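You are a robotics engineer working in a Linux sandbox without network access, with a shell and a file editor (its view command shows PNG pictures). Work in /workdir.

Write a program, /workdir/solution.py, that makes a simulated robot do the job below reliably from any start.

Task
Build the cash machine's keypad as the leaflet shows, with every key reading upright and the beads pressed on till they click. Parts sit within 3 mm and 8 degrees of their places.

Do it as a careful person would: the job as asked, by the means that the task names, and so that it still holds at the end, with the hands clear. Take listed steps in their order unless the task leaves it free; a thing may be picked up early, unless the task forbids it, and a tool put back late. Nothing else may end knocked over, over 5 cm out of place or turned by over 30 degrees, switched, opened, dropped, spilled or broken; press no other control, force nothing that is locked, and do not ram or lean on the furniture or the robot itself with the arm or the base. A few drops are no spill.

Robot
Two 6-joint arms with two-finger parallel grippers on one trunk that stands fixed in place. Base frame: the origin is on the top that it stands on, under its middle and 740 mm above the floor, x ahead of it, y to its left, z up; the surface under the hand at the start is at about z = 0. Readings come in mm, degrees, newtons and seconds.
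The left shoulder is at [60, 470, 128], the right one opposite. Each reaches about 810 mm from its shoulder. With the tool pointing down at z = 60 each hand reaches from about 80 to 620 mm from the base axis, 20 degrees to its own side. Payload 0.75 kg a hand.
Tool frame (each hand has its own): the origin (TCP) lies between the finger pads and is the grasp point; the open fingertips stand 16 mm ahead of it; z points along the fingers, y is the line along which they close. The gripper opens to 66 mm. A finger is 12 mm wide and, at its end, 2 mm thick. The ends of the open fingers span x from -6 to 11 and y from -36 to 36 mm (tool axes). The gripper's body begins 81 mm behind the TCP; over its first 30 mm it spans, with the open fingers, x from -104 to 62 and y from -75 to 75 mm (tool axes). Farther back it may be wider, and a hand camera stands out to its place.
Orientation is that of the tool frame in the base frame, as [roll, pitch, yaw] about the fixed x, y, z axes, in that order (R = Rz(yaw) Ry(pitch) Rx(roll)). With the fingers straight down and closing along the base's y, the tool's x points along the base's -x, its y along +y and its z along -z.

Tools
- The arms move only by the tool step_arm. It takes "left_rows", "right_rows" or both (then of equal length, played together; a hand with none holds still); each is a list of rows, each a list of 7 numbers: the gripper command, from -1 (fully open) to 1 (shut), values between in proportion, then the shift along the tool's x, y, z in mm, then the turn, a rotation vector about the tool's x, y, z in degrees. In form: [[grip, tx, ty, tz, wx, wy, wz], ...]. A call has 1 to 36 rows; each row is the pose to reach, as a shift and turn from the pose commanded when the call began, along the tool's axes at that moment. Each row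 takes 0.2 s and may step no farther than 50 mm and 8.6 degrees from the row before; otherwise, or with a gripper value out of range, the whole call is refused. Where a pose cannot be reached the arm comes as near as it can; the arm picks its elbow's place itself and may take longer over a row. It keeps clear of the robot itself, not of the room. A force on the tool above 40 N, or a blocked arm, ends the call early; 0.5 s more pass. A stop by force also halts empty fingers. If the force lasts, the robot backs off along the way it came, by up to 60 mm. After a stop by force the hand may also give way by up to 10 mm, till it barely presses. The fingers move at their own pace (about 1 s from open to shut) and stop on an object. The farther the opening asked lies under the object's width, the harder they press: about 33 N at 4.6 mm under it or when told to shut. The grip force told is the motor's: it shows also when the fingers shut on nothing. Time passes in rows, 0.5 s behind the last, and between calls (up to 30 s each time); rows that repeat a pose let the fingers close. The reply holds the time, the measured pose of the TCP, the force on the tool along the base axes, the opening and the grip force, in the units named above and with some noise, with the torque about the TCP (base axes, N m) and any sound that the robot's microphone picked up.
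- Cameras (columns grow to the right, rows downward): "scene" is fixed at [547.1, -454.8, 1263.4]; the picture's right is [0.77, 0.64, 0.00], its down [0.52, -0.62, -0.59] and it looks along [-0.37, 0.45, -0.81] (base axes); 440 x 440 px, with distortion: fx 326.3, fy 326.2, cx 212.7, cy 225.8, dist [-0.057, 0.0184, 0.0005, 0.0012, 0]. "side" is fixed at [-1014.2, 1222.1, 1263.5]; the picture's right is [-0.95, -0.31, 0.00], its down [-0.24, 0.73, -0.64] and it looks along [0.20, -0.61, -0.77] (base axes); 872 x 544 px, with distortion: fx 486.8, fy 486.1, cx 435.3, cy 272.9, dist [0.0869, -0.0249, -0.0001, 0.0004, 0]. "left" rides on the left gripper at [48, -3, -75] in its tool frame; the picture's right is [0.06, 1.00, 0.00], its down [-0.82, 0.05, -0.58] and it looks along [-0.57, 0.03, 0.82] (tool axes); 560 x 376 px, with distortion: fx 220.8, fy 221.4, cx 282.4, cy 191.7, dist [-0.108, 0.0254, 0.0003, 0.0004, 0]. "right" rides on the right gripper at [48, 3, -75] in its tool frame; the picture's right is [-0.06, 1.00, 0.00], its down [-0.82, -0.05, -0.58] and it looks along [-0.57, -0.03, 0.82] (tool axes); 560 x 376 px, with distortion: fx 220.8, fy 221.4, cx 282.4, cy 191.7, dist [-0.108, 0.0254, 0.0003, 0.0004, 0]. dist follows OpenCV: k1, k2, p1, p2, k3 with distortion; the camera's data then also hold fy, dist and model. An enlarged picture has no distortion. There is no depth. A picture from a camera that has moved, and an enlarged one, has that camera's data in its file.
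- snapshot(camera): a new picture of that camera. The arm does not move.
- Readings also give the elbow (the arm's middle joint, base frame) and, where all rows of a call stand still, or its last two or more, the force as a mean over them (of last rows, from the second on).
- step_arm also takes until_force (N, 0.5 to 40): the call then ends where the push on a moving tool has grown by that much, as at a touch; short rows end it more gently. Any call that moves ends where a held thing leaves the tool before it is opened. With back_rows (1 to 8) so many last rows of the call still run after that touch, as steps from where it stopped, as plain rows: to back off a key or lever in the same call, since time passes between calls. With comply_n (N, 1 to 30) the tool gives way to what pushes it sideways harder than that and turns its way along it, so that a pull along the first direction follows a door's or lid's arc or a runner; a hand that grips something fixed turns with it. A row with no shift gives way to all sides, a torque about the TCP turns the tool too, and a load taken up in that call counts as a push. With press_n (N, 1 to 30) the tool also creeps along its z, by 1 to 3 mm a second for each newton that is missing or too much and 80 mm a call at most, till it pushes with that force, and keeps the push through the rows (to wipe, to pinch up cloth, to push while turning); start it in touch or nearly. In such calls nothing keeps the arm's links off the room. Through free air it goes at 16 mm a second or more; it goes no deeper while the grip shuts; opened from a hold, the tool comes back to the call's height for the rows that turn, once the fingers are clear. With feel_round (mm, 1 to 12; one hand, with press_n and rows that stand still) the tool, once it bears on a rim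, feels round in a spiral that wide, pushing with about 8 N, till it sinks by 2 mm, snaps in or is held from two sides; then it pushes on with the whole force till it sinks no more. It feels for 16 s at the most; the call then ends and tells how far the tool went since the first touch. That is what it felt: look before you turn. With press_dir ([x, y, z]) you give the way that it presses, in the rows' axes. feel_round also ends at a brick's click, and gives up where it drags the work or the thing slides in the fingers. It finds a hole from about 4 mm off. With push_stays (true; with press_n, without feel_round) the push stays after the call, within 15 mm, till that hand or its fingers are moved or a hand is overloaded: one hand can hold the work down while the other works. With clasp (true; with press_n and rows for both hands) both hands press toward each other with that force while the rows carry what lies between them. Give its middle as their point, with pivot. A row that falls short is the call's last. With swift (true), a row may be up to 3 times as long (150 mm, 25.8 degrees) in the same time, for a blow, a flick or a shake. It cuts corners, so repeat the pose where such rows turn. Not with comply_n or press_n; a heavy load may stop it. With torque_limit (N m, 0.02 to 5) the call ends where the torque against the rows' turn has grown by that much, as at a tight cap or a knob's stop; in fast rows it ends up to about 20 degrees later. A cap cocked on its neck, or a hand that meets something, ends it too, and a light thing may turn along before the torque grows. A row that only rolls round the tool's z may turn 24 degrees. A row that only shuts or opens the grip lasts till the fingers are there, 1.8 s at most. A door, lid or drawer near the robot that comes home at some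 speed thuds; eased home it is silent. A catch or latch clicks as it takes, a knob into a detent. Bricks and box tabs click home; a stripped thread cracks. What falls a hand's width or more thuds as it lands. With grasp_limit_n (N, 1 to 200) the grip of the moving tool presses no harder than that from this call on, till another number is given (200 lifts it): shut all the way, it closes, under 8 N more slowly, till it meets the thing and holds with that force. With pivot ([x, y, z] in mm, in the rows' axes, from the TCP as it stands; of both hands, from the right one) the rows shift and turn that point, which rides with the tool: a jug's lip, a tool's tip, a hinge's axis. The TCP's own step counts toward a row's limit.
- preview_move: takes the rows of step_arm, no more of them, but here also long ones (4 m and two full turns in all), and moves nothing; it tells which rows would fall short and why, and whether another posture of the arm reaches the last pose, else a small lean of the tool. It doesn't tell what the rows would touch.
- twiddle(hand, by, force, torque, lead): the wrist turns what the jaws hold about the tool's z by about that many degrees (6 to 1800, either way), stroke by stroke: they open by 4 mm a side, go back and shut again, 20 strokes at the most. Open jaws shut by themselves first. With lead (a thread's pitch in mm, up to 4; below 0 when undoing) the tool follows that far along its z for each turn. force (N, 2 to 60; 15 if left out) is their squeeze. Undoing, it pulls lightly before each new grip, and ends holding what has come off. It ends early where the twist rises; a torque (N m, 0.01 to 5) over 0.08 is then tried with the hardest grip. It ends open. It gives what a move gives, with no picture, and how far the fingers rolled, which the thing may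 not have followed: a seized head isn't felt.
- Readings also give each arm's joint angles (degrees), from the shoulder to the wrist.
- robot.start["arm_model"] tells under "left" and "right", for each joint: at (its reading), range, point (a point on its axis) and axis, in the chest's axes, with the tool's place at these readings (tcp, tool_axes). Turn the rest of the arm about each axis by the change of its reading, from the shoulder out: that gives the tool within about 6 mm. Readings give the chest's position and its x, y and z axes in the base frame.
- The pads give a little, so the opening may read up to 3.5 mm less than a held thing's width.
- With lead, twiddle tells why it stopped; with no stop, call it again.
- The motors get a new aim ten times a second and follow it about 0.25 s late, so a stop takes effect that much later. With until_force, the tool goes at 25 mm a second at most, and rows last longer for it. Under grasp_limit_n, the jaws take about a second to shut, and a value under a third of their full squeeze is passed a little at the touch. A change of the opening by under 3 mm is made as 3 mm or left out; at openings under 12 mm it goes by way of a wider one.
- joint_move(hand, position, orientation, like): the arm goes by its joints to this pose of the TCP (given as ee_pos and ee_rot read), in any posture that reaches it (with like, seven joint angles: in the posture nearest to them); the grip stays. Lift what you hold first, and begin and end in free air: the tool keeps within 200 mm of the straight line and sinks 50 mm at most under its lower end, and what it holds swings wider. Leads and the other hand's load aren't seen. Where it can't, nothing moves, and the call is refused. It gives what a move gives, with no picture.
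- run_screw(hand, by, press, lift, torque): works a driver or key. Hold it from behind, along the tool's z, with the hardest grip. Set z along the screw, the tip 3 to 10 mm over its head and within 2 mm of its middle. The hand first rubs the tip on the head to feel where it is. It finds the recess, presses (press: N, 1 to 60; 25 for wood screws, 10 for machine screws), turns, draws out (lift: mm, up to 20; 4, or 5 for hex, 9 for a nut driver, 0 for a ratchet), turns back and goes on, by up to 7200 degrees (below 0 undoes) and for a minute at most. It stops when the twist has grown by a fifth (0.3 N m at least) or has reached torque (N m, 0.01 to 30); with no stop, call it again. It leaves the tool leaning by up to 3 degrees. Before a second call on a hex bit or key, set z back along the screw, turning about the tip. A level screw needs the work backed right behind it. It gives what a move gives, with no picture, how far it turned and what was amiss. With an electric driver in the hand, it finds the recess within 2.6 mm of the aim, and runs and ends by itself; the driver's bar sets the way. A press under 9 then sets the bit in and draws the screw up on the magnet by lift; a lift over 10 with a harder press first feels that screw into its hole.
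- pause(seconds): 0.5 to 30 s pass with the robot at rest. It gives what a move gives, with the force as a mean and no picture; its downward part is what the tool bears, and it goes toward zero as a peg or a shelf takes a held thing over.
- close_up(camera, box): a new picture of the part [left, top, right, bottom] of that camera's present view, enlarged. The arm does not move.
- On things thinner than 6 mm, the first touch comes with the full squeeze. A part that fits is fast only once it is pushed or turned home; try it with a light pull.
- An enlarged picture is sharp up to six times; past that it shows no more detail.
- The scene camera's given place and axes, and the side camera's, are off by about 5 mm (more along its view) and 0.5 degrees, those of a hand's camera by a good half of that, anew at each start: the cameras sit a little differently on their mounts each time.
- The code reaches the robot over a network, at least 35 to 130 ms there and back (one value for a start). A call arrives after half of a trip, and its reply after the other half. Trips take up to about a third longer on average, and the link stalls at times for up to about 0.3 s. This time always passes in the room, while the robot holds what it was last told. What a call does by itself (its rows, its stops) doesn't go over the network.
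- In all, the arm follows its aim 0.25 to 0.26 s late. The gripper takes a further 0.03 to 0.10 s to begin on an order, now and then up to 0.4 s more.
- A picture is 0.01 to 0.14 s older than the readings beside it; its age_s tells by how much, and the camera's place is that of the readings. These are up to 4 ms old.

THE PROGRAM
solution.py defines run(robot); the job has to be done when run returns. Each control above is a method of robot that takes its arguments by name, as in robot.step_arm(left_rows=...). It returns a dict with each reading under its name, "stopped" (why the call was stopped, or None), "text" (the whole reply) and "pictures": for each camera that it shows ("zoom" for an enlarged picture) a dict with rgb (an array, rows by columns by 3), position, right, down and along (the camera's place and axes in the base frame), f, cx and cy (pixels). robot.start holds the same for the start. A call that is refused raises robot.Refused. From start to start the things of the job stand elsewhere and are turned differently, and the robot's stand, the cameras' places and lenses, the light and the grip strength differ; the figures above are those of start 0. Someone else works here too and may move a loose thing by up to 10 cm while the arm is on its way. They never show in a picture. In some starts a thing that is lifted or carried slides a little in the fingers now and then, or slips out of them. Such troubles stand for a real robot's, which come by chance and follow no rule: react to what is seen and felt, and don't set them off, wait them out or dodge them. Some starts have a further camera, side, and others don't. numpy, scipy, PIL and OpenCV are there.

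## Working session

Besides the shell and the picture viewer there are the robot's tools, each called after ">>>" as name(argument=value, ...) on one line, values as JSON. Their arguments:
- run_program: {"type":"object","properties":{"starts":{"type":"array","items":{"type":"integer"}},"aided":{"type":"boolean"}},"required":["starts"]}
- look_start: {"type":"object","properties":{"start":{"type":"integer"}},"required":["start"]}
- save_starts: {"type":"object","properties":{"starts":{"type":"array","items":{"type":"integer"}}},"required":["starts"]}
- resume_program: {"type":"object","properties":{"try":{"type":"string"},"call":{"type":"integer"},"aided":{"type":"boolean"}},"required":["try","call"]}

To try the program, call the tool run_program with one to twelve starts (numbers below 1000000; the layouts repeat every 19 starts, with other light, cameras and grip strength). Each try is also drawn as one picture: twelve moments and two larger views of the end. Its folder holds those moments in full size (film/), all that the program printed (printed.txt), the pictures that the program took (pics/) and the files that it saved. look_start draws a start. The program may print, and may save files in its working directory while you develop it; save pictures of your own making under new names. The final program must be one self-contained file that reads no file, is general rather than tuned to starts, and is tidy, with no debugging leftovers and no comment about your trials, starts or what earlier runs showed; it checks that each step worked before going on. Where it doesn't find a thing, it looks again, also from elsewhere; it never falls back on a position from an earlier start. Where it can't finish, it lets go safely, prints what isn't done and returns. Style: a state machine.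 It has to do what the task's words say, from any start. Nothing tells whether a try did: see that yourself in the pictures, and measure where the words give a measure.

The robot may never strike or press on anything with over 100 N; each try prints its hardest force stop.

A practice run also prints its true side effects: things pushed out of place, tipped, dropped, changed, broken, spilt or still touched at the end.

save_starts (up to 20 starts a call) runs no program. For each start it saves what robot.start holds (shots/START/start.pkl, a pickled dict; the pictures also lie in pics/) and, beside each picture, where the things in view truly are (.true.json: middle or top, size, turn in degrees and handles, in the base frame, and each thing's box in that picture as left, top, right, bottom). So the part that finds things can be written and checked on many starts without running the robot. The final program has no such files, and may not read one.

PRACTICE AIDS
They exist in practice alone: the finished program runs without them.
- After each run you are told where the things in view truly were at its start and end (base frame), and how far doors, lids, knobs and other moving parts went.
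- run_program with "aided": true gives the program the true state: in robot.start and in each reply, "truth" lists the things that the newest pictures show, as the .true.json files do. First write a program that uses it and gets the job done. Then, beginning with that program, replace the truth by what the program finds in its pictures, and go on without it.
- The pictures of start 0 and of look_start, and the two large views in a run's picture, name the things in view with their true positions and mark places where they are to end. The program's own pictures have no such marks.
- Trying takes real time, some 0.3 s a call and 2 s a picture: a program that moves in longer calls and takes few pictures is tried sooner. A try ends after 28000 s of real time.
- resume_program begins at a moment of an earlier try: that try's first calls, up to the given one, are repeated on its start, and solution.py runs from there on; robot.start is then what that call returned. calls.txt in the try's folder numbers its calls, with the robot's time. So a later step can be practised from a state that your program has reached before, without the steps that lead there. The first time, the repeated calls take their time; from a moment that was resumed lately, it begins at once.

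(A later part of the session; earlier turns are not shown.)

>>> look_start(start=1)

```text
time: 0.0
left_ee_pos: [298.9, 189.4, 262.3]
left_ee_rot: [179.3, -0.5, 179.8]
left_ft_force: [-0.5, 0.5, -0.1]
left_wrist_torque: [-0.03, 0.0, 0.0]
left_gripper_width: 66.0
left_grasp_force: 0.1
left_joint angles: [49.6, 2.8, 0.0, 80.0, 0.0, 98.0, 49.4]
left_elbow: [108.1, 414.0, 425.0]
right_ee_pos: [336.7, -103.4, 223.7]
right_ee_rot: [-179.2, -0.5, -179.7]
right_ft_force: [0.5, -0.7, -0.8]
right_wrist_torque: [0.04, -0.01, 0.02]
right_gripper_width: 66.0
right_grasp_force: 0.0
right_joint angles: [53.0, 21.4, 0.0, 61.4, 0.0, 98.2, 52.7]
right_elbow: [159.0, -338.0, 386.0]
chest position: [0.1, -0.1, 128.2]
chest axes: [[1.0, 0.0004, 0.0], [-0.0004, 1.0, 0.0], [0.0, 0.0, 1.0]]
pictures: runs/002_start1/pics/000_scene.png, runs/002_start1/pics/000_right.png, runs/002_start1/pics/000_left.png, runs/002_start1/pics/000_side.png
```

View /workdir/runs/002_start1/pics/000_scene.png

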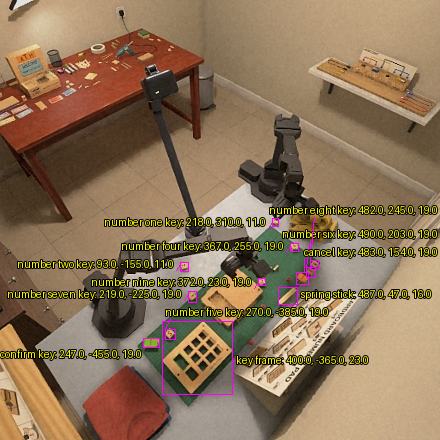

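View /workdir/runs/002_start1/pics/000_right.png

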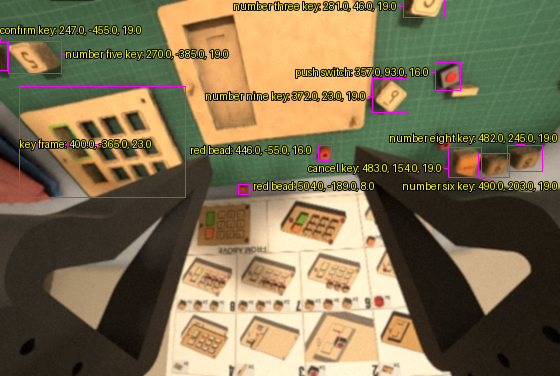

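View /workdir/runs/002_start1/pics/000_left.png

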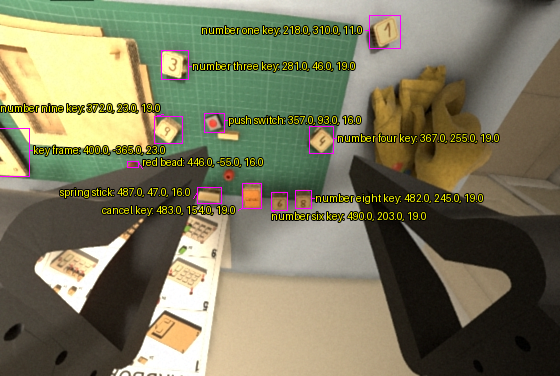

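```bash
cd /workdir; mkdir -p v; python3 -c "
from PIL import Image
import pickle, numpy as np
S=[0,1,2,3,5,6,8,10,13,14,15,16,18]
ims=[Image.fromarray(pickle.load(open(f'shots/{s}/start.pkl','rb'))['pictures']['scene']['rgb']) for s in S]
W=Image.new('RGB',(440*4,440*4))
for i,im in enumerate(ims): W.paste(im,(440*(i%4),440*(i//4)))
W.save('v/scenes.png')
"
```

```text
(no output)
```

View /workdir/v/scenes.png

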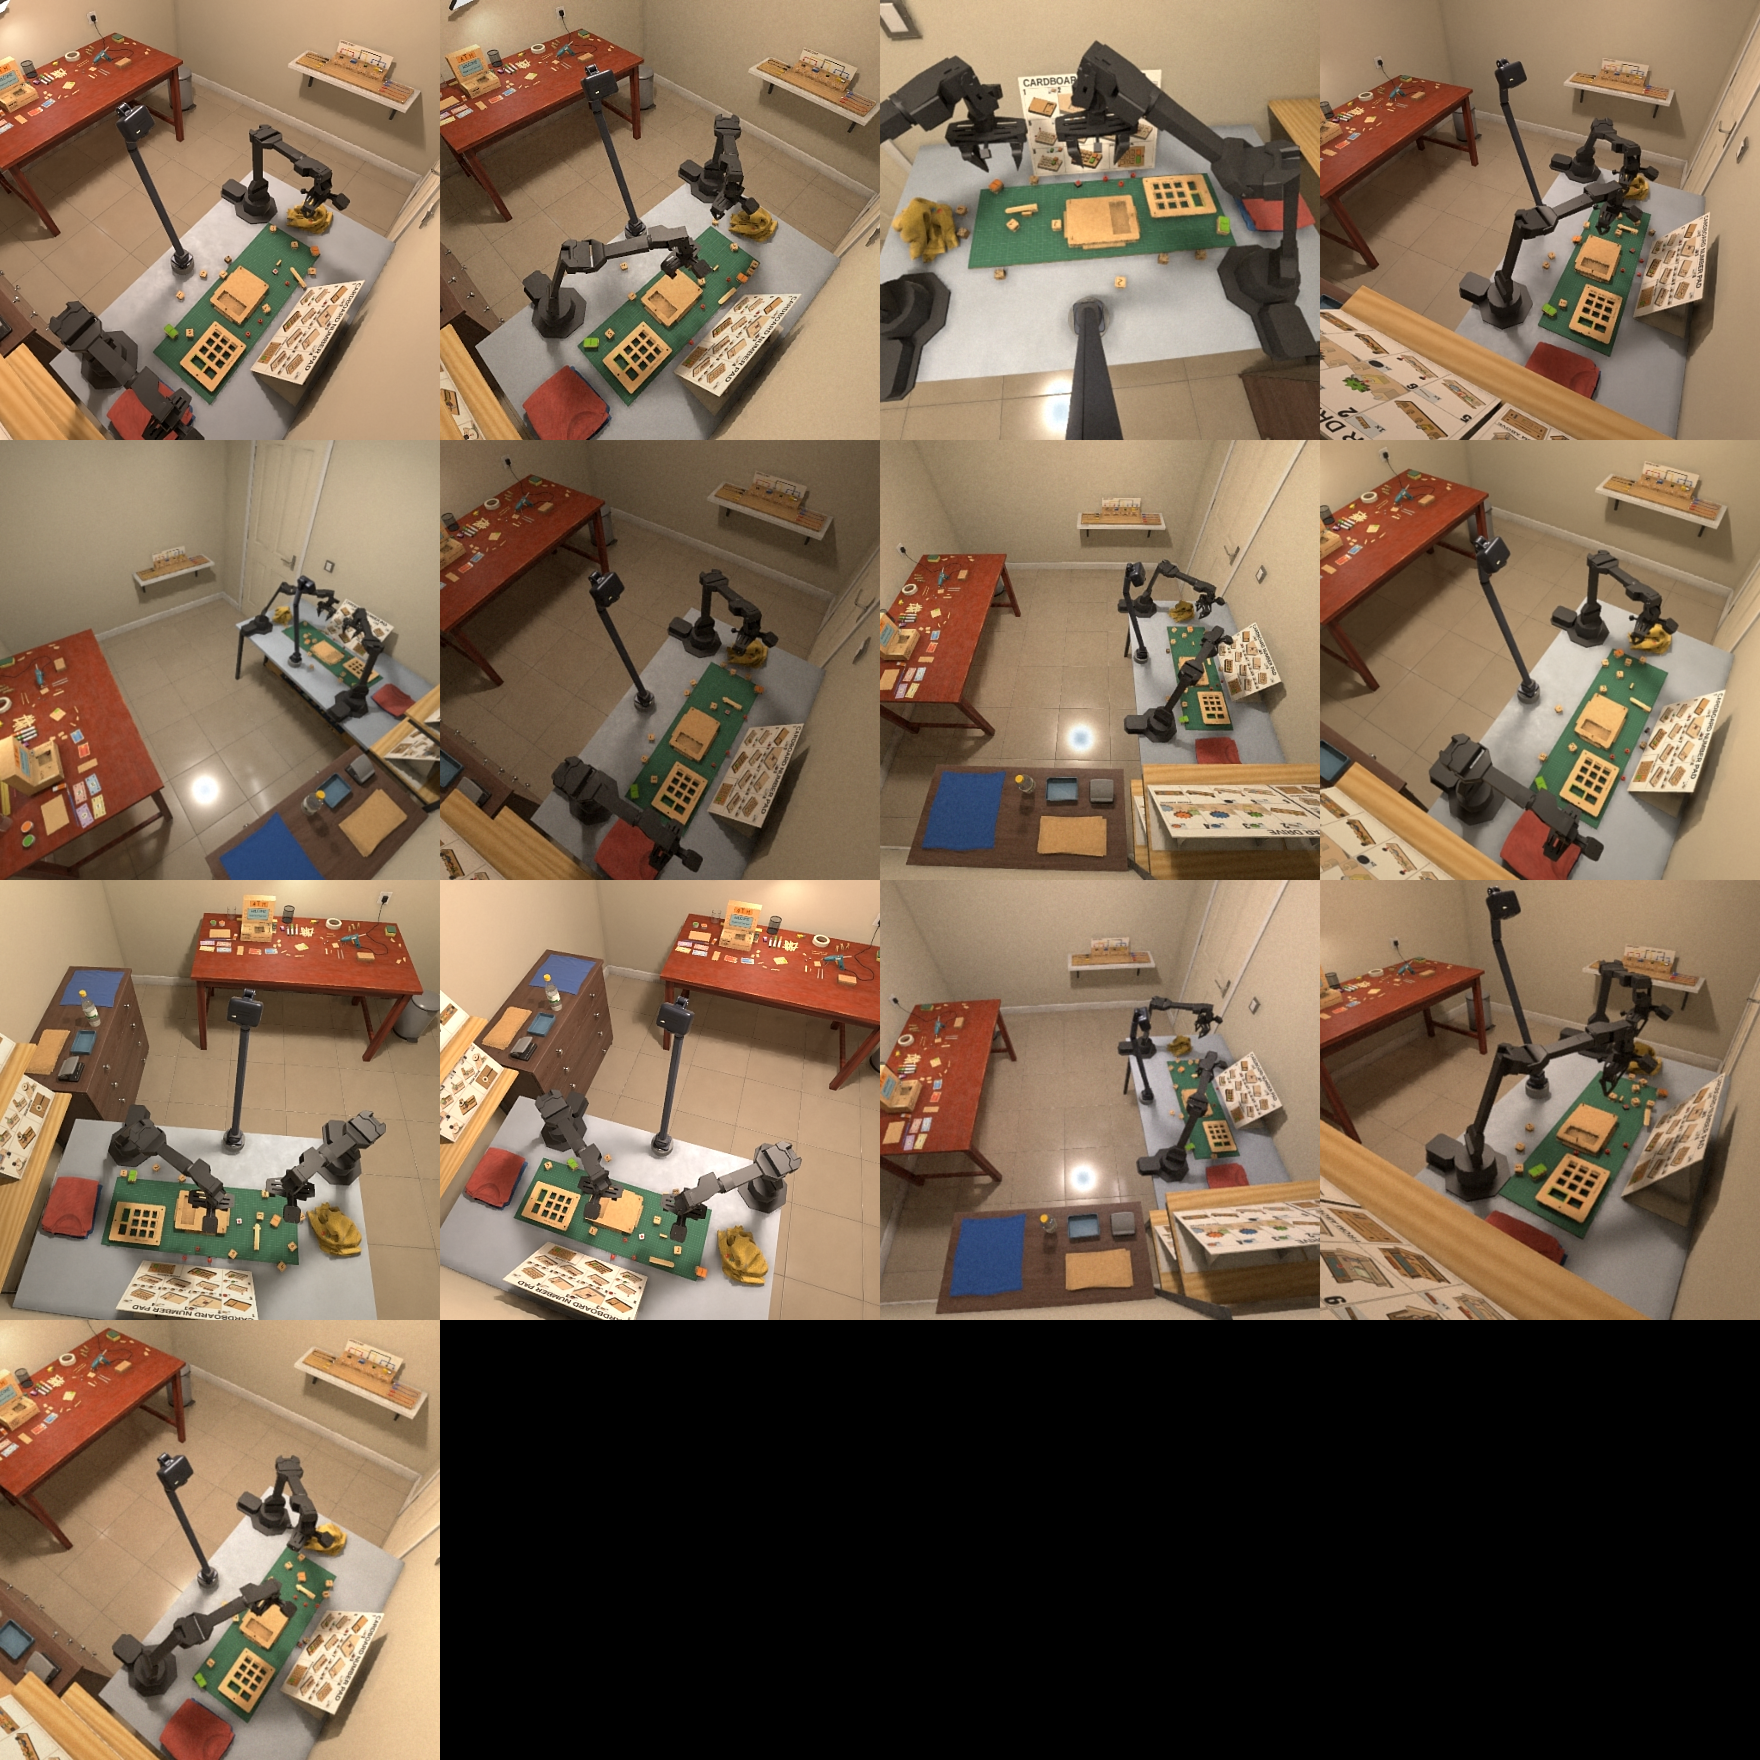

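```bash
cd /workdir; cat > solution.py <<'EOF'
import numpy as np, os, sys, time
from scipy.spatial.transform import Rotation as Rot
def Rof(rpy): return Rot.from_euler('xyz', rpy, degrees=True).as_matrix()
DOWN=np.array([[-1.,0,0],[0,1,0],[0,0,-1]])
def Rz(a): return Rot.from_euler('z',a,degrees=True).as_matrix()
def Ry(a): return Rot.from_euler('y',a,degrees=True).as_matrix()
def run(robot):
    print(os.getcwd(), os.listdir('.'), sys.version, os.path.exists('/workdir/shots'), os.cpu_count())
    print([m for m in dir(robot) if not m.startswith('_')])
    st=robot.start
    cmd={h:(np.array(st[h+'_ee_pos']),Rof(st[h+'_ee_rot'])) for h in('left','right')}
    def go(h,p,R,g=-1):
        p0,R0=cmd[h]; p=np.array(p,float)
        d=R0.T@(p-p0); w=Rot.from_matrix(R0.T@R).as_rotvec(degrees=True)
        n=int(max(np.linalg.norm(d)/35,np.linalg.norm(w)/7,1))+1
        rows=[[g,*(d*(i+1)/n),*(w*(i+1)/n)] for i in range(n)]
        rows+= [rows[-1]]*2
        t=time.time()
        r=robot.step_arm(**{h+'_rows':[list(map(float,x)) for x in rows]})
        print('wall',time.time()-t, list(r['pictures']))
        cmd[h]=(p,R)
        print(r['text'])
        return r
    go('left',[300,400,250],DOWN)
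    go('right',[300,-350,250],DOWN)
    r=robot.close_up(camera='scene',box=[130,60,290,180])
    print(r['text'],{k:(v if k!='rgb' else v.shape) for k,v in r['pictures']['zoom'].items()})
    go('right',[380,-70,230],Ry(-20)@DOWN)
    r=robot.snapshot(camera='right')
    r=robot.close_up(camera='right',box=[140,60,420,376])
    print({k:(v if k!='rgb' else v.shape) for k,v in r['pictures']['zoom'].items()})
    go('right',[400,-70,330],Ry(-10)@DOWN)
    r=robot.snapshot(camera='right')
    r=robot.close_up(camera='right',box=[140,0,420,250])
EOF
```

```text
(no output)
```

>>> run_program(starts=[2], aided=true)

```text
start 2: the program ran to its end; ended at 10 s after 9 calls; force stops 0; side effects: none; picture: runs/003_start2/film.png
truly, at the start (base frame, mm): push switch middle [429.0, 1.0, 16.0], turned 124.0 degrees; spring stick middle [342.0, 183.0, 16.0], turned -174.0 degrees; key frame middle [350.0, -315.0, 23.0], turned -90.0 degrees; number one key middle [287.0, 205.0, 19.0], turned 48.0 degrees; number two key middle [88.0, -91.0, 11.0], turned 79.0 degrees; number three key middle [275.0, 74.0, 19.0], turned 90.0 degrees; number four key middle [276.0, 356.0, 13.0], turned 159.0 degrees; number five key middle [144.0, -329.0, 13.0], turned -104.0 degrees; number six key middle [138.0, 233.0, 13.0], turned -87.0 degrees; number seven key middle [142.0, -220.0, 13.0], turned -106.0 degrees; number eight key middle [360.0, 377.0, 11.0], turned -18.0 degrees; number nine key middle [459.0, 148.0, 14.0], turned -98.0 degrees; cancel key middle [443.0, 273.0, 19.0], turned 52.0 degrees; confirm key middle [229.0, -424.0, 19.0], turned 71.0 degrees; red bead middle [454.0, -189.0, 8.0], turned -128.0 degrees; red bead middle [415.0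, -141.0, 16.0], turned -44.0 degrees
truly, at the end (base frame, mm): push switch middle [429.0, 1.0, 16.0], turned 124.0 degrees; spring stick middle [342.0, 183.0, 16.0], turned -174.0 degrees; key frame middle [350.0, -315.0, 23.0], turned -90.0 degrees; number one key middle [287.0, 205.0, 19.0], turned 48.0 degrees; number two key middle [88.0, -91.0, 11.0], turned 79.0 degrees; number three key middle [275.0, 74.0, 19.0], turned 90.0 degrees; number four key middle [276.0, 356.0, 13.0], turned 159.0 degrees; number five key middle [144.0, -329.0, 13.0], turned -104.0 degrees; number six key middle [138.0, 233.0, 13.0], turned -87.0 degrees; number seven key middle [142.0, -220.0, 13.0], turned -106.0 degrees; number eight key middle [360.0, 377.0, 11.0], turned -18.0 degrees; number nine key middle [459.0, 148.0, 14.0], turned -98.0 degrees; cancel key middle [443.0, 273.0, 19.0], turned 52.0 degrees; confirm key middle [229.0, -424.0, 19.0], turned 71.0 degrees; red bead middle [454.0, -189.0, 8.0], turned -128.0 degrees; red bead middle [415.0, -141.0, 16.0], turned -44.0 degrees
0.0]
chest position: [-0.1, 0.1, 127.9]
chest axes: [[1.0, 0.0, 0.0], [0.0, 1.0, 0.0], [0.0, 0.0, 1.0]]
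head pan, tilt: [-5.0, 60.8]
2.67 times; it has an f, cx and cy of its own {'position': array([-92.8,  -5.8, 647.6]), 'right': array([-0.0867, -0.9962,  0.    ]), 'down': array([-0.8697,  0.0757, -0.4878]), 'along': array([ 0.486 , -0.0423, -0.8729]), 'f': 654.3, 'cx': 228.1, 'cy': 509.6, 'age_s': 0.027, 'rgb': (440, 440, 3)}
wall 1.836432933807373 []
time: 8.1
left_ee_pos: [300.5, 400.0, 248.4]
left_ee_rot: [-179.5, -0.1, 179.8]
left_ft_force: [6.4, -1.8, 3.1]
left_mean force: [6.6, -2.49, 2.7]
left_wrist_torque: [0.0, -0.15, 0.03]
left_gripper_width: 65.9
left_grasp_force: 0.0
left_joint angles: [15.8, -20.5, 0.0, 107.0, 0.5, 93.5, 15.6]
left_elbow: [13.1, 483.1, 430.1]
right_ee_pos: [377.5, -70.9, 231.1]
right_ee_rot: [179.5, 19.8, -179.9]
right_ft_force: [-7.4, -13.2, -6.9]
right_mean force: [-6.41, -10.52, -5.72]
right_wrist_torque: [0.29, -0.1, 0.12]
right_gripper_width: 65.9
right_grasp_force: 0.1
right_joint angles: [57.8, 23.0, 0.0, 59.7, -16.4, 86.2, 57.1]
right_elbow: [151.2, -324.0, 381.0]
right joints allow a turn about the tool's z of: [110.0, -230.0]
chest position: [-0.1, 0.1, 127.9]
chest axes: [[1.0, 0.0, 0.0], [0.0, 1.0, 0.0], [0.0, 0.0, 1.0]]
head pan, tilt: [-5.0, 60.8]
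{'position': array([306.7, -68.7, 286.1]), 'right': array([0.0519, 0.9982, 0.028 ]), 'down': array([ 0.574 , -0.0528,  0.8172]), 'along': array([ 0.8172, -0.0263, -0.5758]), 'f': 239.0, 'cx': 283.2, 'cy': 154.2, 'age_s': 0.039, 'rgb': (375, 560, 3)}
wall 0.8796379566192627 []
time: 9.4
left_ee_pos: [300.4, 400.0, 248.3]
left_ee_rot: [-179.5, -0.1, 179.8]
left_ft_force: [6.4, -2.8, 2.0]
left_wrist_torque: [0.03, -0.15, 0.05]
left_gripper_width: 65.9
left_grasp_force: 0.1
left_joint angles: [15.8, -20.5, 0.0, 107.0, 0.5, 93.5, 15.6]
left_elbow: [13.1, 483.1, 430.1]
right_ee_pos: [391.4, -71.4, 289.6]
right_ee_rot: [180.0, 13.5, -179.9]
right_ft_force: [-4.3, -7.0, -3.2]
right_wrist_torque: [0.2, -0.23, 0.02]
right_gripper_width: 65.9
right_grasp_force: 0.1
right_joint angles: [54.5, 40.7, 0.0, 15.5, -12.1, 115.4, 48.3]
right_elbow: [200.2, -274.0, 316.9]
right hand out of reach, approached as far as the arm can: row 2 (row 2: the arm is stretched; short by 6.0 mm and 1.0 degrees)
right joints allow a turn about the tool's z of: [120.0, -220.0]
chest position: [-0.1, 0.1, 127.9]
chest axes: [[1.0, 0.0, 0.0], [0.0, 1.0, 0.0], [0.0, 0.0, 1.0]]
head pan, tilt: [-5.0, 60.8]
```

```bash
cd /workdir; ls -R runs/003_start2; head -c 2500 runs/003_start2/printed.txt; cat runs/003_start2/calls.txt | cut -c1-200
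```

```text
runs/003_start2:
calls.txt
film
film.png
pics
printed.txt
solution.py

runs/003_start2/film:
00_0s.png
01_0s.png
02_0s.png
03_5s.png
04_5s.png
05_5s.png
06_5s.png
07_5s.png
08_5s.png
09_10s.png
10_10s.png
11_10s.png

runs/003_start2/pics:
000_left.json
000_left.png
000_right.json
000_right.png
000_scene.json
000_scene.png
000_side.json
000_side.png
004_zoom.json
004_zoom.png
006_right.json
006_right.png
007_zoom.json
007_zoom.png
009_right.json
009_right.png
010_zoom.json
010_zoom.png
/workdir/runs/003_start2 ['.link', 'solution.py', 'printed.txt', 'pics'] 3.13.15 (main, Aug  5 2026, 12:25:43) [GCC 15.3.0] True 2
['Refused', 'start']
wall 1.7245681285858154 []
time: 2.4
left_ee_pos: [301.4, 399.9, 249.0]
left_ee_rot: [-179.5, 0.0, 179.8]
left_ft_force: [8.8, -2.0, 4.5]
left_mean force: [7.94, -2.23, 4.35]
left_wrist_torque: [0.02, -0.23, 0.02]
left_gripper_width: 65.9
left_grasp_force: 0.1
left_joint angles: [15.9, -20.4, 0.0, 106.8, 0.5, 93.4, 15.6]
left_elbow: [13.1, 483.1, 430.1]
right_ee_pos: [285.1, -45.9, 269.3]
right_ee_rot: [-179.3, -0.5, -179.8]
right_ft_force: [-6.5, -12.6, -8.5]
right_mean force: [-6.9, -12.75, -8.63]
right_wrist_torque: [0.24, -0.1, 0.01]
right_gripper_width: 65.9
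right_grasp_force: 0.0
right_joint angles: [62.0, 31.2, 0.0, 36.2, 0.1, 113.5, 61.8]
right_elbow: [156.9, -288.1, 353.9]
left joints allow a turn about the tool's z of: [190.0, -160.0]
chest position: [-0.1, 0.1, 127.9]
chest axes: [[1.0, 0.0, 0.0], [0.0, 1.0, 0.0], [0.0, 0.0, 1.0]]
head pan, tilt: [-5.0, 60.8]
wall 2.1030304431915283 []
time: 5.2
left_ee_pos: [300.9, 399.9, 248.8]
left_ee_rot: [-179.5, 0.0, 179.8]
left_ft_force: [8.1, -2.7, 3.6]
left_mean force: [7.64, -2.79, 2.95]
left_wrist_torque: [0.0, -0.16, 0.03]
left_gripper_width: 65.9
left_grasp_force: 0.1
left_joint angles: [15.8, -20.4, 0.0, 106.9, 0.5, 93.4, 15.6]
left_elbow: [13.1, 483.1, 430.1]
right_ee_pos: [300.1, -349.8, 248.1]
right_ee_rot: [179.6, -0.4, 179.9]
right_ft_force: [7.7, 3.6, 3.9]
right_mean force: [6.97, 3.53, 4.45]
right_wrist_torque: [-0.13, 0.29, -0.03]
right_gripper_width: 65.9
right_grasp_force: 0.1
right_joint angles: [26.2, -16.9, 0.0, 104.0, 0.5, 93.1, 26.3]
right_elbow: [32.9, -483.0, 431.9]
right joints allow a turn about the tool's z of: [150.0, -200.0]
chest position: [-0.1, 0.1, 127.9]
chest axes: [[1.0, 0.0, 0.0], [0.0, 1.0, 0.0], [0.0, 0.0, 1.0]]
head pan, tilt: [-5.0, 60.8]
2.67 times; it has an f, cx and cy of its own {'position': array([-92.8,  -5.8, 647.6]), 'right': array([-0.0867, -0.9962,  0.    ]), 'down': array([-0.8697,  0.0757, -0.4878]), 'along': array([ 0.486 , -0.0423, -0.8729]), 'f': 654.3, 'cx': 228.1, 'cy': 509.6, 'age_s': 0.027, 'rgb': (440, 440, 3)}
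wall 1.836432933807373 []
time: 8.1
left_ee_pos: [300.5, 400.0, 248.4]
left_ee_rot: [-179.5, -0.1, 179.8]
left_ft_force: [6.4, -1.8, 3.1]
left_mean force: [6.6, -2.49, 2.7]
left_wrist_torque: [0.0, -0.15, 0.03]
left_gripper_width: 65.9
left_grasp_force: 0.0
left_joint angles: [15.8, -20.51 2.4 s step_arm
2 5.2 s step_arm
3 5.3 s close_up
4 8.1 s step_arm
5 8.1 s snapshot
6 8.2 s close_up
7 9.4 s step_arm
8 9.5 s snapshot
9 9.6 s close_up
```

View /workdir/runs/003_start2/pics/004_zoom.png

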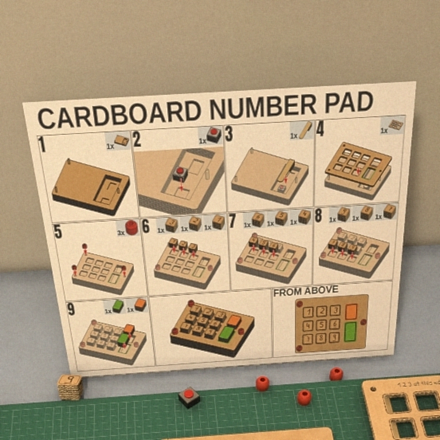

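```bash
cd /workdir; python3 -c "
from PIL import Image
a=Image.open('runs/003_start2/pics/007_zoom.png').rotate(180);b=Image.open('runs/003_start2/pics/006_right.png').rotate(180)
W=Image.new('RGB',(1120,376)); W.paste(a,(0,0)); W.paste(b,(560,0)); W.resize((1680,564),Image.LANCZOS).save('v/a.png')"
```

```text
(no output)
```

View /workdir/v/a.png

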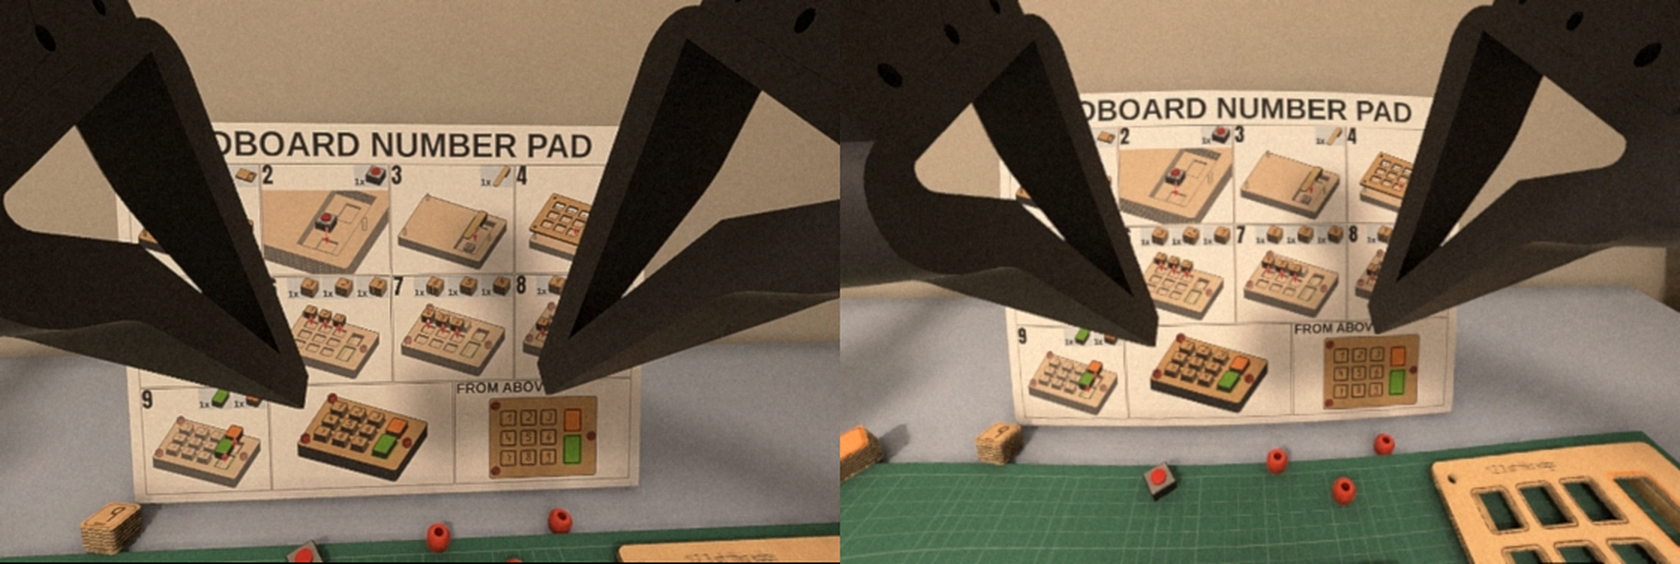

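```bash
cd /workdir; mkdir -p dev; cat > dev/xl.py <<'EOF'
import numpy as np, os, sys, time, pickle, json
from PIL import Image
from scipy.spatial.transform import Rotation as Rot
def Rof(rpy): return Rot.from_euler('xyz', rpy, degrees=True).as_matrix()
DOWN=np.array([[-1.,0,0],[0,1,0],[0,0,-1]])
def Rz(a): return Rot.from_euler('z',a,degrees=True).as_matrix()
def Ry(a): return Rot.from_euler('y',a,degrees=True).as_matrix()
def Rx(a): return Rot.from_euler('x',a,degrees=True).as_matrix()
class X:
    def __init__(s,robot):
        s.robot=robot; st=robot.start; s.last=st
        s.cmd={h:(np.array(st[h+'_ee_pos']),Rof(st[h+'_ee_rot'])) for h in('left','right')}
        s.g={'left':-1,'right':-1}
    def go(s,h,p,R,g=None,hold=2,step=35,**kw):
        if g is not None: s.g[h]=g
        g=s.g[h]
        p0,R0=s.cmd[h]; p=np.array(p,float)
        d=R0.T@(p-p0); w=Rot.from_matrix(R0.T@R).as_rotvec(degrees=True)
        n=int(max(np.linalg.norm(d)/step,np.linalg.norm(w)/7,0))+1
        rows=[[g,*(d*(i+1)/n),*(w*(i+1)/n)] for i in range(n)]
        rows+= [rows[-1]]*hold
        r=s.robot.step_arm(**{h+'_rows':[list(map(float,x)) for x in rows]},**kw)
        s.cmd[h]=(p,R); s.last=r
        print(h,'cmd',np.round(p,1),'got',r[h+'_ee_pos'],r[h+'_ee_rot'],'F',r[h+'_ft_force'],'w',r[h+'_gripper_width'],r['stopped'],[l for l in r['text'].split('\n') if ':' not in l or 'reach' in l or 'sound' in l])
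        return r
    def zoom_at(s,cam,pic,P,half,name=None):
        uv=project(pic,np.array([P],float))[0]
        H,W=pic['rgb'].shape[:2]
        hh=half*H/W
        box=[uv[0]-half,uv[1]-hh,uv[0]+half,uv[1]+hh]
        r=s.robot.close_up(camera=cam,box=[int(round(b)) for b in box])
        z=r['pictures']['zoom']
        if name: pickle.dump(r,open(name+'.pkl','wb')); Image.fromarray(z['rgb']).save(name+'.png')
        return z
def project(pic,P):
    d=np.asarray(P,float)-pic['position']
    z=d@pic['along']; x=d@pic['right']/z; y=d@pic['down']/z
    if 'dist' in pic:
        k1,k2,p1,p2,k3=pic['dist']; r2=x*x+y*y; k=1+k1*r2+k2*r2*r2
        x,y=x*k+2*p1*x*y+p2*(r2+2*x*x), y*k+p1*(r2+2*y*y)+2*p2*x*y
    return np.stack([pic['f']*x+pic['cx'],pic.get('fy',pic['f'])*y+pic['cy']],-1)
EOF
cat > solution.py <<'EOF'
import sys; sys.path.insert(0,'/workdir/dev')
from xl import *
def run(robot):
    x=X(robot)
    x.go('left',[300,400,250],DOWN)
    x.go('right',[300,-350,250],DOWN)
    # panels with the scene camera
    k=0
    for (u,v) in [(87,175),(180,170),(270,165),(362,160),(100,262),(187,255),(272,250),(360,243),(108,335),(210,325),(330,322)]:
        U=130+u/2.75; V=60-20+v/2.75
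        r=robot.close_up(camera='scene',box=[int(U-20),int(V-20),int(U+20),int(V+20)])
        Image.fromarray(r['pictures']['zoom']['rgb']).save(f'p{k}.png'); k+=1
    for j,(p,R) in enumerate([([300,-70,130],Ry(15)@DOWN),([330,-70,100],Ry(35)@DOWN),([260,-70,110],Rz(90)@Ry(10)@DOWN),([330,-315,130],Ry(25)@DOWN)]):
        x.go('right',np.array(p)+[0,0,60],R)
        x.go('right',p,R)
        r=robot.snapshot(camera='right')
        pickle.dump(r,open(f's{j}.pkl','wb'))
        r=robot.close_up(camera='right',box=[140,0,420,188])
        pickle.dump(r,open(f'z{j}.pkl','wb'))
    print(r['truth'])
EOF
```

```text
(no output)
```

>>> run_program(starts=[2], aided=true)

```text
start 2: the program ran to its end; ended at 25 s after 29 calls; force stops 0; side effects: none; picture: runs/004_start2/film.png
truly, at the start (base frame, mm): push switch middle [429.0, 1.0, 16.0], turned 124.0 degrees; spring stick middle [342.0, 183.0, 16.0], turned -174.0 degrees; key frame middle [350.0, -315.0, 23.0], turned -90.0 degrees; number one key middle [287.0, 205.0, 19.0], turned 48.0 degrees; number two key middle [88.0, -91.0, 11.0], turned 79.0 degrees; number three key middle [275.0, 74.0, 19.0], turned 90.0 degrees; number four key middle [276.0, 356.0, 13.0], turned 159.0 degrees; number five key middle [144.0, -329.0, 13.0], turned -104.0 degrees; number six key middle [138.0, 233.0, 13.0], turned -87.0 degrees; number seven key middle [142.0, -220.0, 13.0], turned -106.0 degrees; number eight key middle [360.0, 377.0, 11.0], turned -18.0 degrees; number nine key middle [459.0, 148.0, 14.0], turned -98.0 degrees; cancel key middle [443.0, 273.0, 19.0], turned 52.0 degrees; confirm key middle [229.0, -424.0, 19.0], turned 71.0 degrees; red bead middle [454.0, -189.0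, 8.0], turned -128.0 degrees; red bead middle [415.0, -141.0, 16.0], turned -44.0 degrees
truly, at the end (base frame, mm): push switch middle [429.0, 1.0, 16.0], turned 124.0 degrees; spring stick middle [342.0, 183.0, 16.0], turned -174.0 degrees; key frame middle [350.0, -315.0, 23.0], turned -90.0 degrees; number one key middle [287.0, 205.0, 19.0], turned 48.0 degrees; number two key middle [88.0, -91.0, 11.0], turned 79.0 degrees; number three key middle [275.0, 74.0, 19.0], turned 90.0 degrees; number four key middle [276.0, 356.0, 13.0], turned 159.0 degrees; number five key middle [144.0, -329.0, 13.0], turned -104.0 degrees; number six key middle [138.0, 233.0, 13.0], turned -87.0 degrees; number seven key middle [142.0, -220.0, 13.0], turned -106.0 degrees; number eight key middle [360.0, 377.0, 11.0], turned -18.0 degrees; number nine key middle [459.0, 148.0, 14.0], turned -98.0 degrees; cancel key middle [443.0, 273.0, 19.0], turned 52.0 degrees; confirm key middle [229.0, -424.0, 19.0], turned 71.0 degrees; red bead middle [454.0, -189.0, 8.0], turned -128.0 degrees; red bead middle [415.0, -141.0, 16.0], turned -44.0 degrees
9.2, -89.9] F [0.9, 1.2, 4.5] w 65.9 None []
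right cmd [ 330. -315.  190.] got [332.4, -314.6, 185.4] [179.3, -25.6, -179.7] F [8.8, 4.0, -1.9] w 65.9 None []
right cmd [ 330. -315.  130.] got [329.8, -314.6, 133.1] [179.0, -24.9, -179.9] F [1.4, 0.7, 4.9] w 65.9 None []
[{'name': 'push switch', 'centre': [429.0, 1.0, 16.0], 'size': [20.0, 20.0, 15.0], 'yaw': 124.0, 'tilt': 0, 'foot_top_z': [8.0, 23.0]}, {'name': 'spring stick', 'centre': [342.0, 183.0, 16.0], 'size': [18.0, 97.0, 17.0], 'yaw': -174.0, 'tilt': 0, 'foot_top_z': [8.0, 25.0]}, {'name': 'key frame', 'centre': [350.0, -315.0, 23.0], 'size': [204.0, 152.0, 6.0], 'yaw': -90.0, 'tilt': 0, 'foot_top_z': [20.0, 26.0]}, {'name': 'number one key', 'centre': [287.0, 205.0, 19.0], 'size': [26.0, 26.0, 21.0], 'yaw': 48.0, 'tilt': 0, 'foot_top_z': [8.0, 29.0]}, {'name': 'number two key', 'centre': [88.0, -91.0, 11.0], 'size': [26.0, 26.0, 21.0], 'yaw': 79.0, 'tilt': 0, 'foot_top_z': [0.0, 21.0]}, {'name': 'number three key', 'centre': [275.0, 74.0, 19.0], 'size': [26.0, 26.0, 21.0], 'yaw': 90.0, 'tilt': 0, 'foot_top_z': [8.0, 29.0]}, {'name': 'number four key', 'centre': [276.0, 356.0, 13.0], 'size': [26.0, 26.0, 21.0], 'yaw': 159.0, 'tilt': 90, 'foot_top_z': [0.0, 26.0]}, {'name': 'number five key', 'centre': [144.0, -329.0, 13.0], 'size': [26.0, 26.0, 21.0], 'yaw': -104.0, 'tilt': 90, 'foot_top_z': [0.0, 26.0]}, {'name': 'number six key', 'centre': [138.0, 233.0, 13.0], 'size': [26.0, 26.0, 21.0], 'yaw': -87.0, 'tilt': 90, 'foot_top_z': [0.0, 26.0]}, {'name': 'number seven key', 'centre': [142.0, -220.0, 13.0], 'size': [26.0, 26.0, 21.0], 'yaw': -106.0, 'tilt': 90, 'foot_top_z': [0.0, 26.0]}, {'name': 'number eight key', 'centre': [360.0, 377.0, 11.0], 'size': [26.0, 26.0, 21.0], 'yaw': -18.0, 'tilt': 0, 'foot_top_z': [0.0, 21.0]}, {'name': 'number nine key', 'centre':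 [459.0, 148.0, 14.0], 'size': [26.0, 26.0, 21.0], 'yaw': -98.0, 'tilt': 22, 'foot_top_z': [0.0, 29.0]}, {'name': 'cancel key', 'centre': [443.0, 273.0, 19.0], 'size': [30.0, 40.0, 21.0], 'yaw': 52.0, 'tilt': 0, 'foot_top_z': [8.0, 29.0]}, {'name': 'confirm key', 'centre': [229.0, -424.0, 19.0], 'size': [30.0, 52.0, 21.0], 'yaw': 71.0, 'tilt': 0, 'foot_top_z': [8.0, 29.0]}, {'name': 'red bead', 'centre': [454.0, -189.0, 8.0], 'size': [17.0, 17.0, 15.0], 'yaw': -128.0, 'tilt': 0, 'foot_top_z': [0.0, 15.0]}, {'name': 'red bead', 'centre': [415.0, -141.0, 16.0], 'size': [17.0, 17.0, 15.0], 'yaw': -44.0, 'tilt': 0, 'foot_top_z': [8.0, 23.0]}]
```

```bash
cd /workdir; python3 -c "
from PIL import Image
W=Image.new('RGB',(440*4,440*3))
for i in range(11): W.paste(Image.open(f'runs/004_start2/p{i}.png'),(440*(i%4),440*(i//4)))
W.save('v/a.png')
import pickle
W=Image.new('RGB',(560*3,376*3))
for i in range(4):
    W.paste(Image.fromarray(pickle.load(open(f'runs/004_start2/s{i}.pkl','rb'))['pictures']['right']['rgb']).rotate(180),(560*((2*i)%3),376*(2*i//3)))
    W.paste(Image.fromarray(pickle.load(open(f'runs/004_start2/z{i}.pkl','rb'))['pictures']['zoom']['rgb']).rotate(180),(560*((2*i+1)%3),376*((2*i+1)//3)))
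W.save('v/b.png')
"
```

```text
(no output)
```

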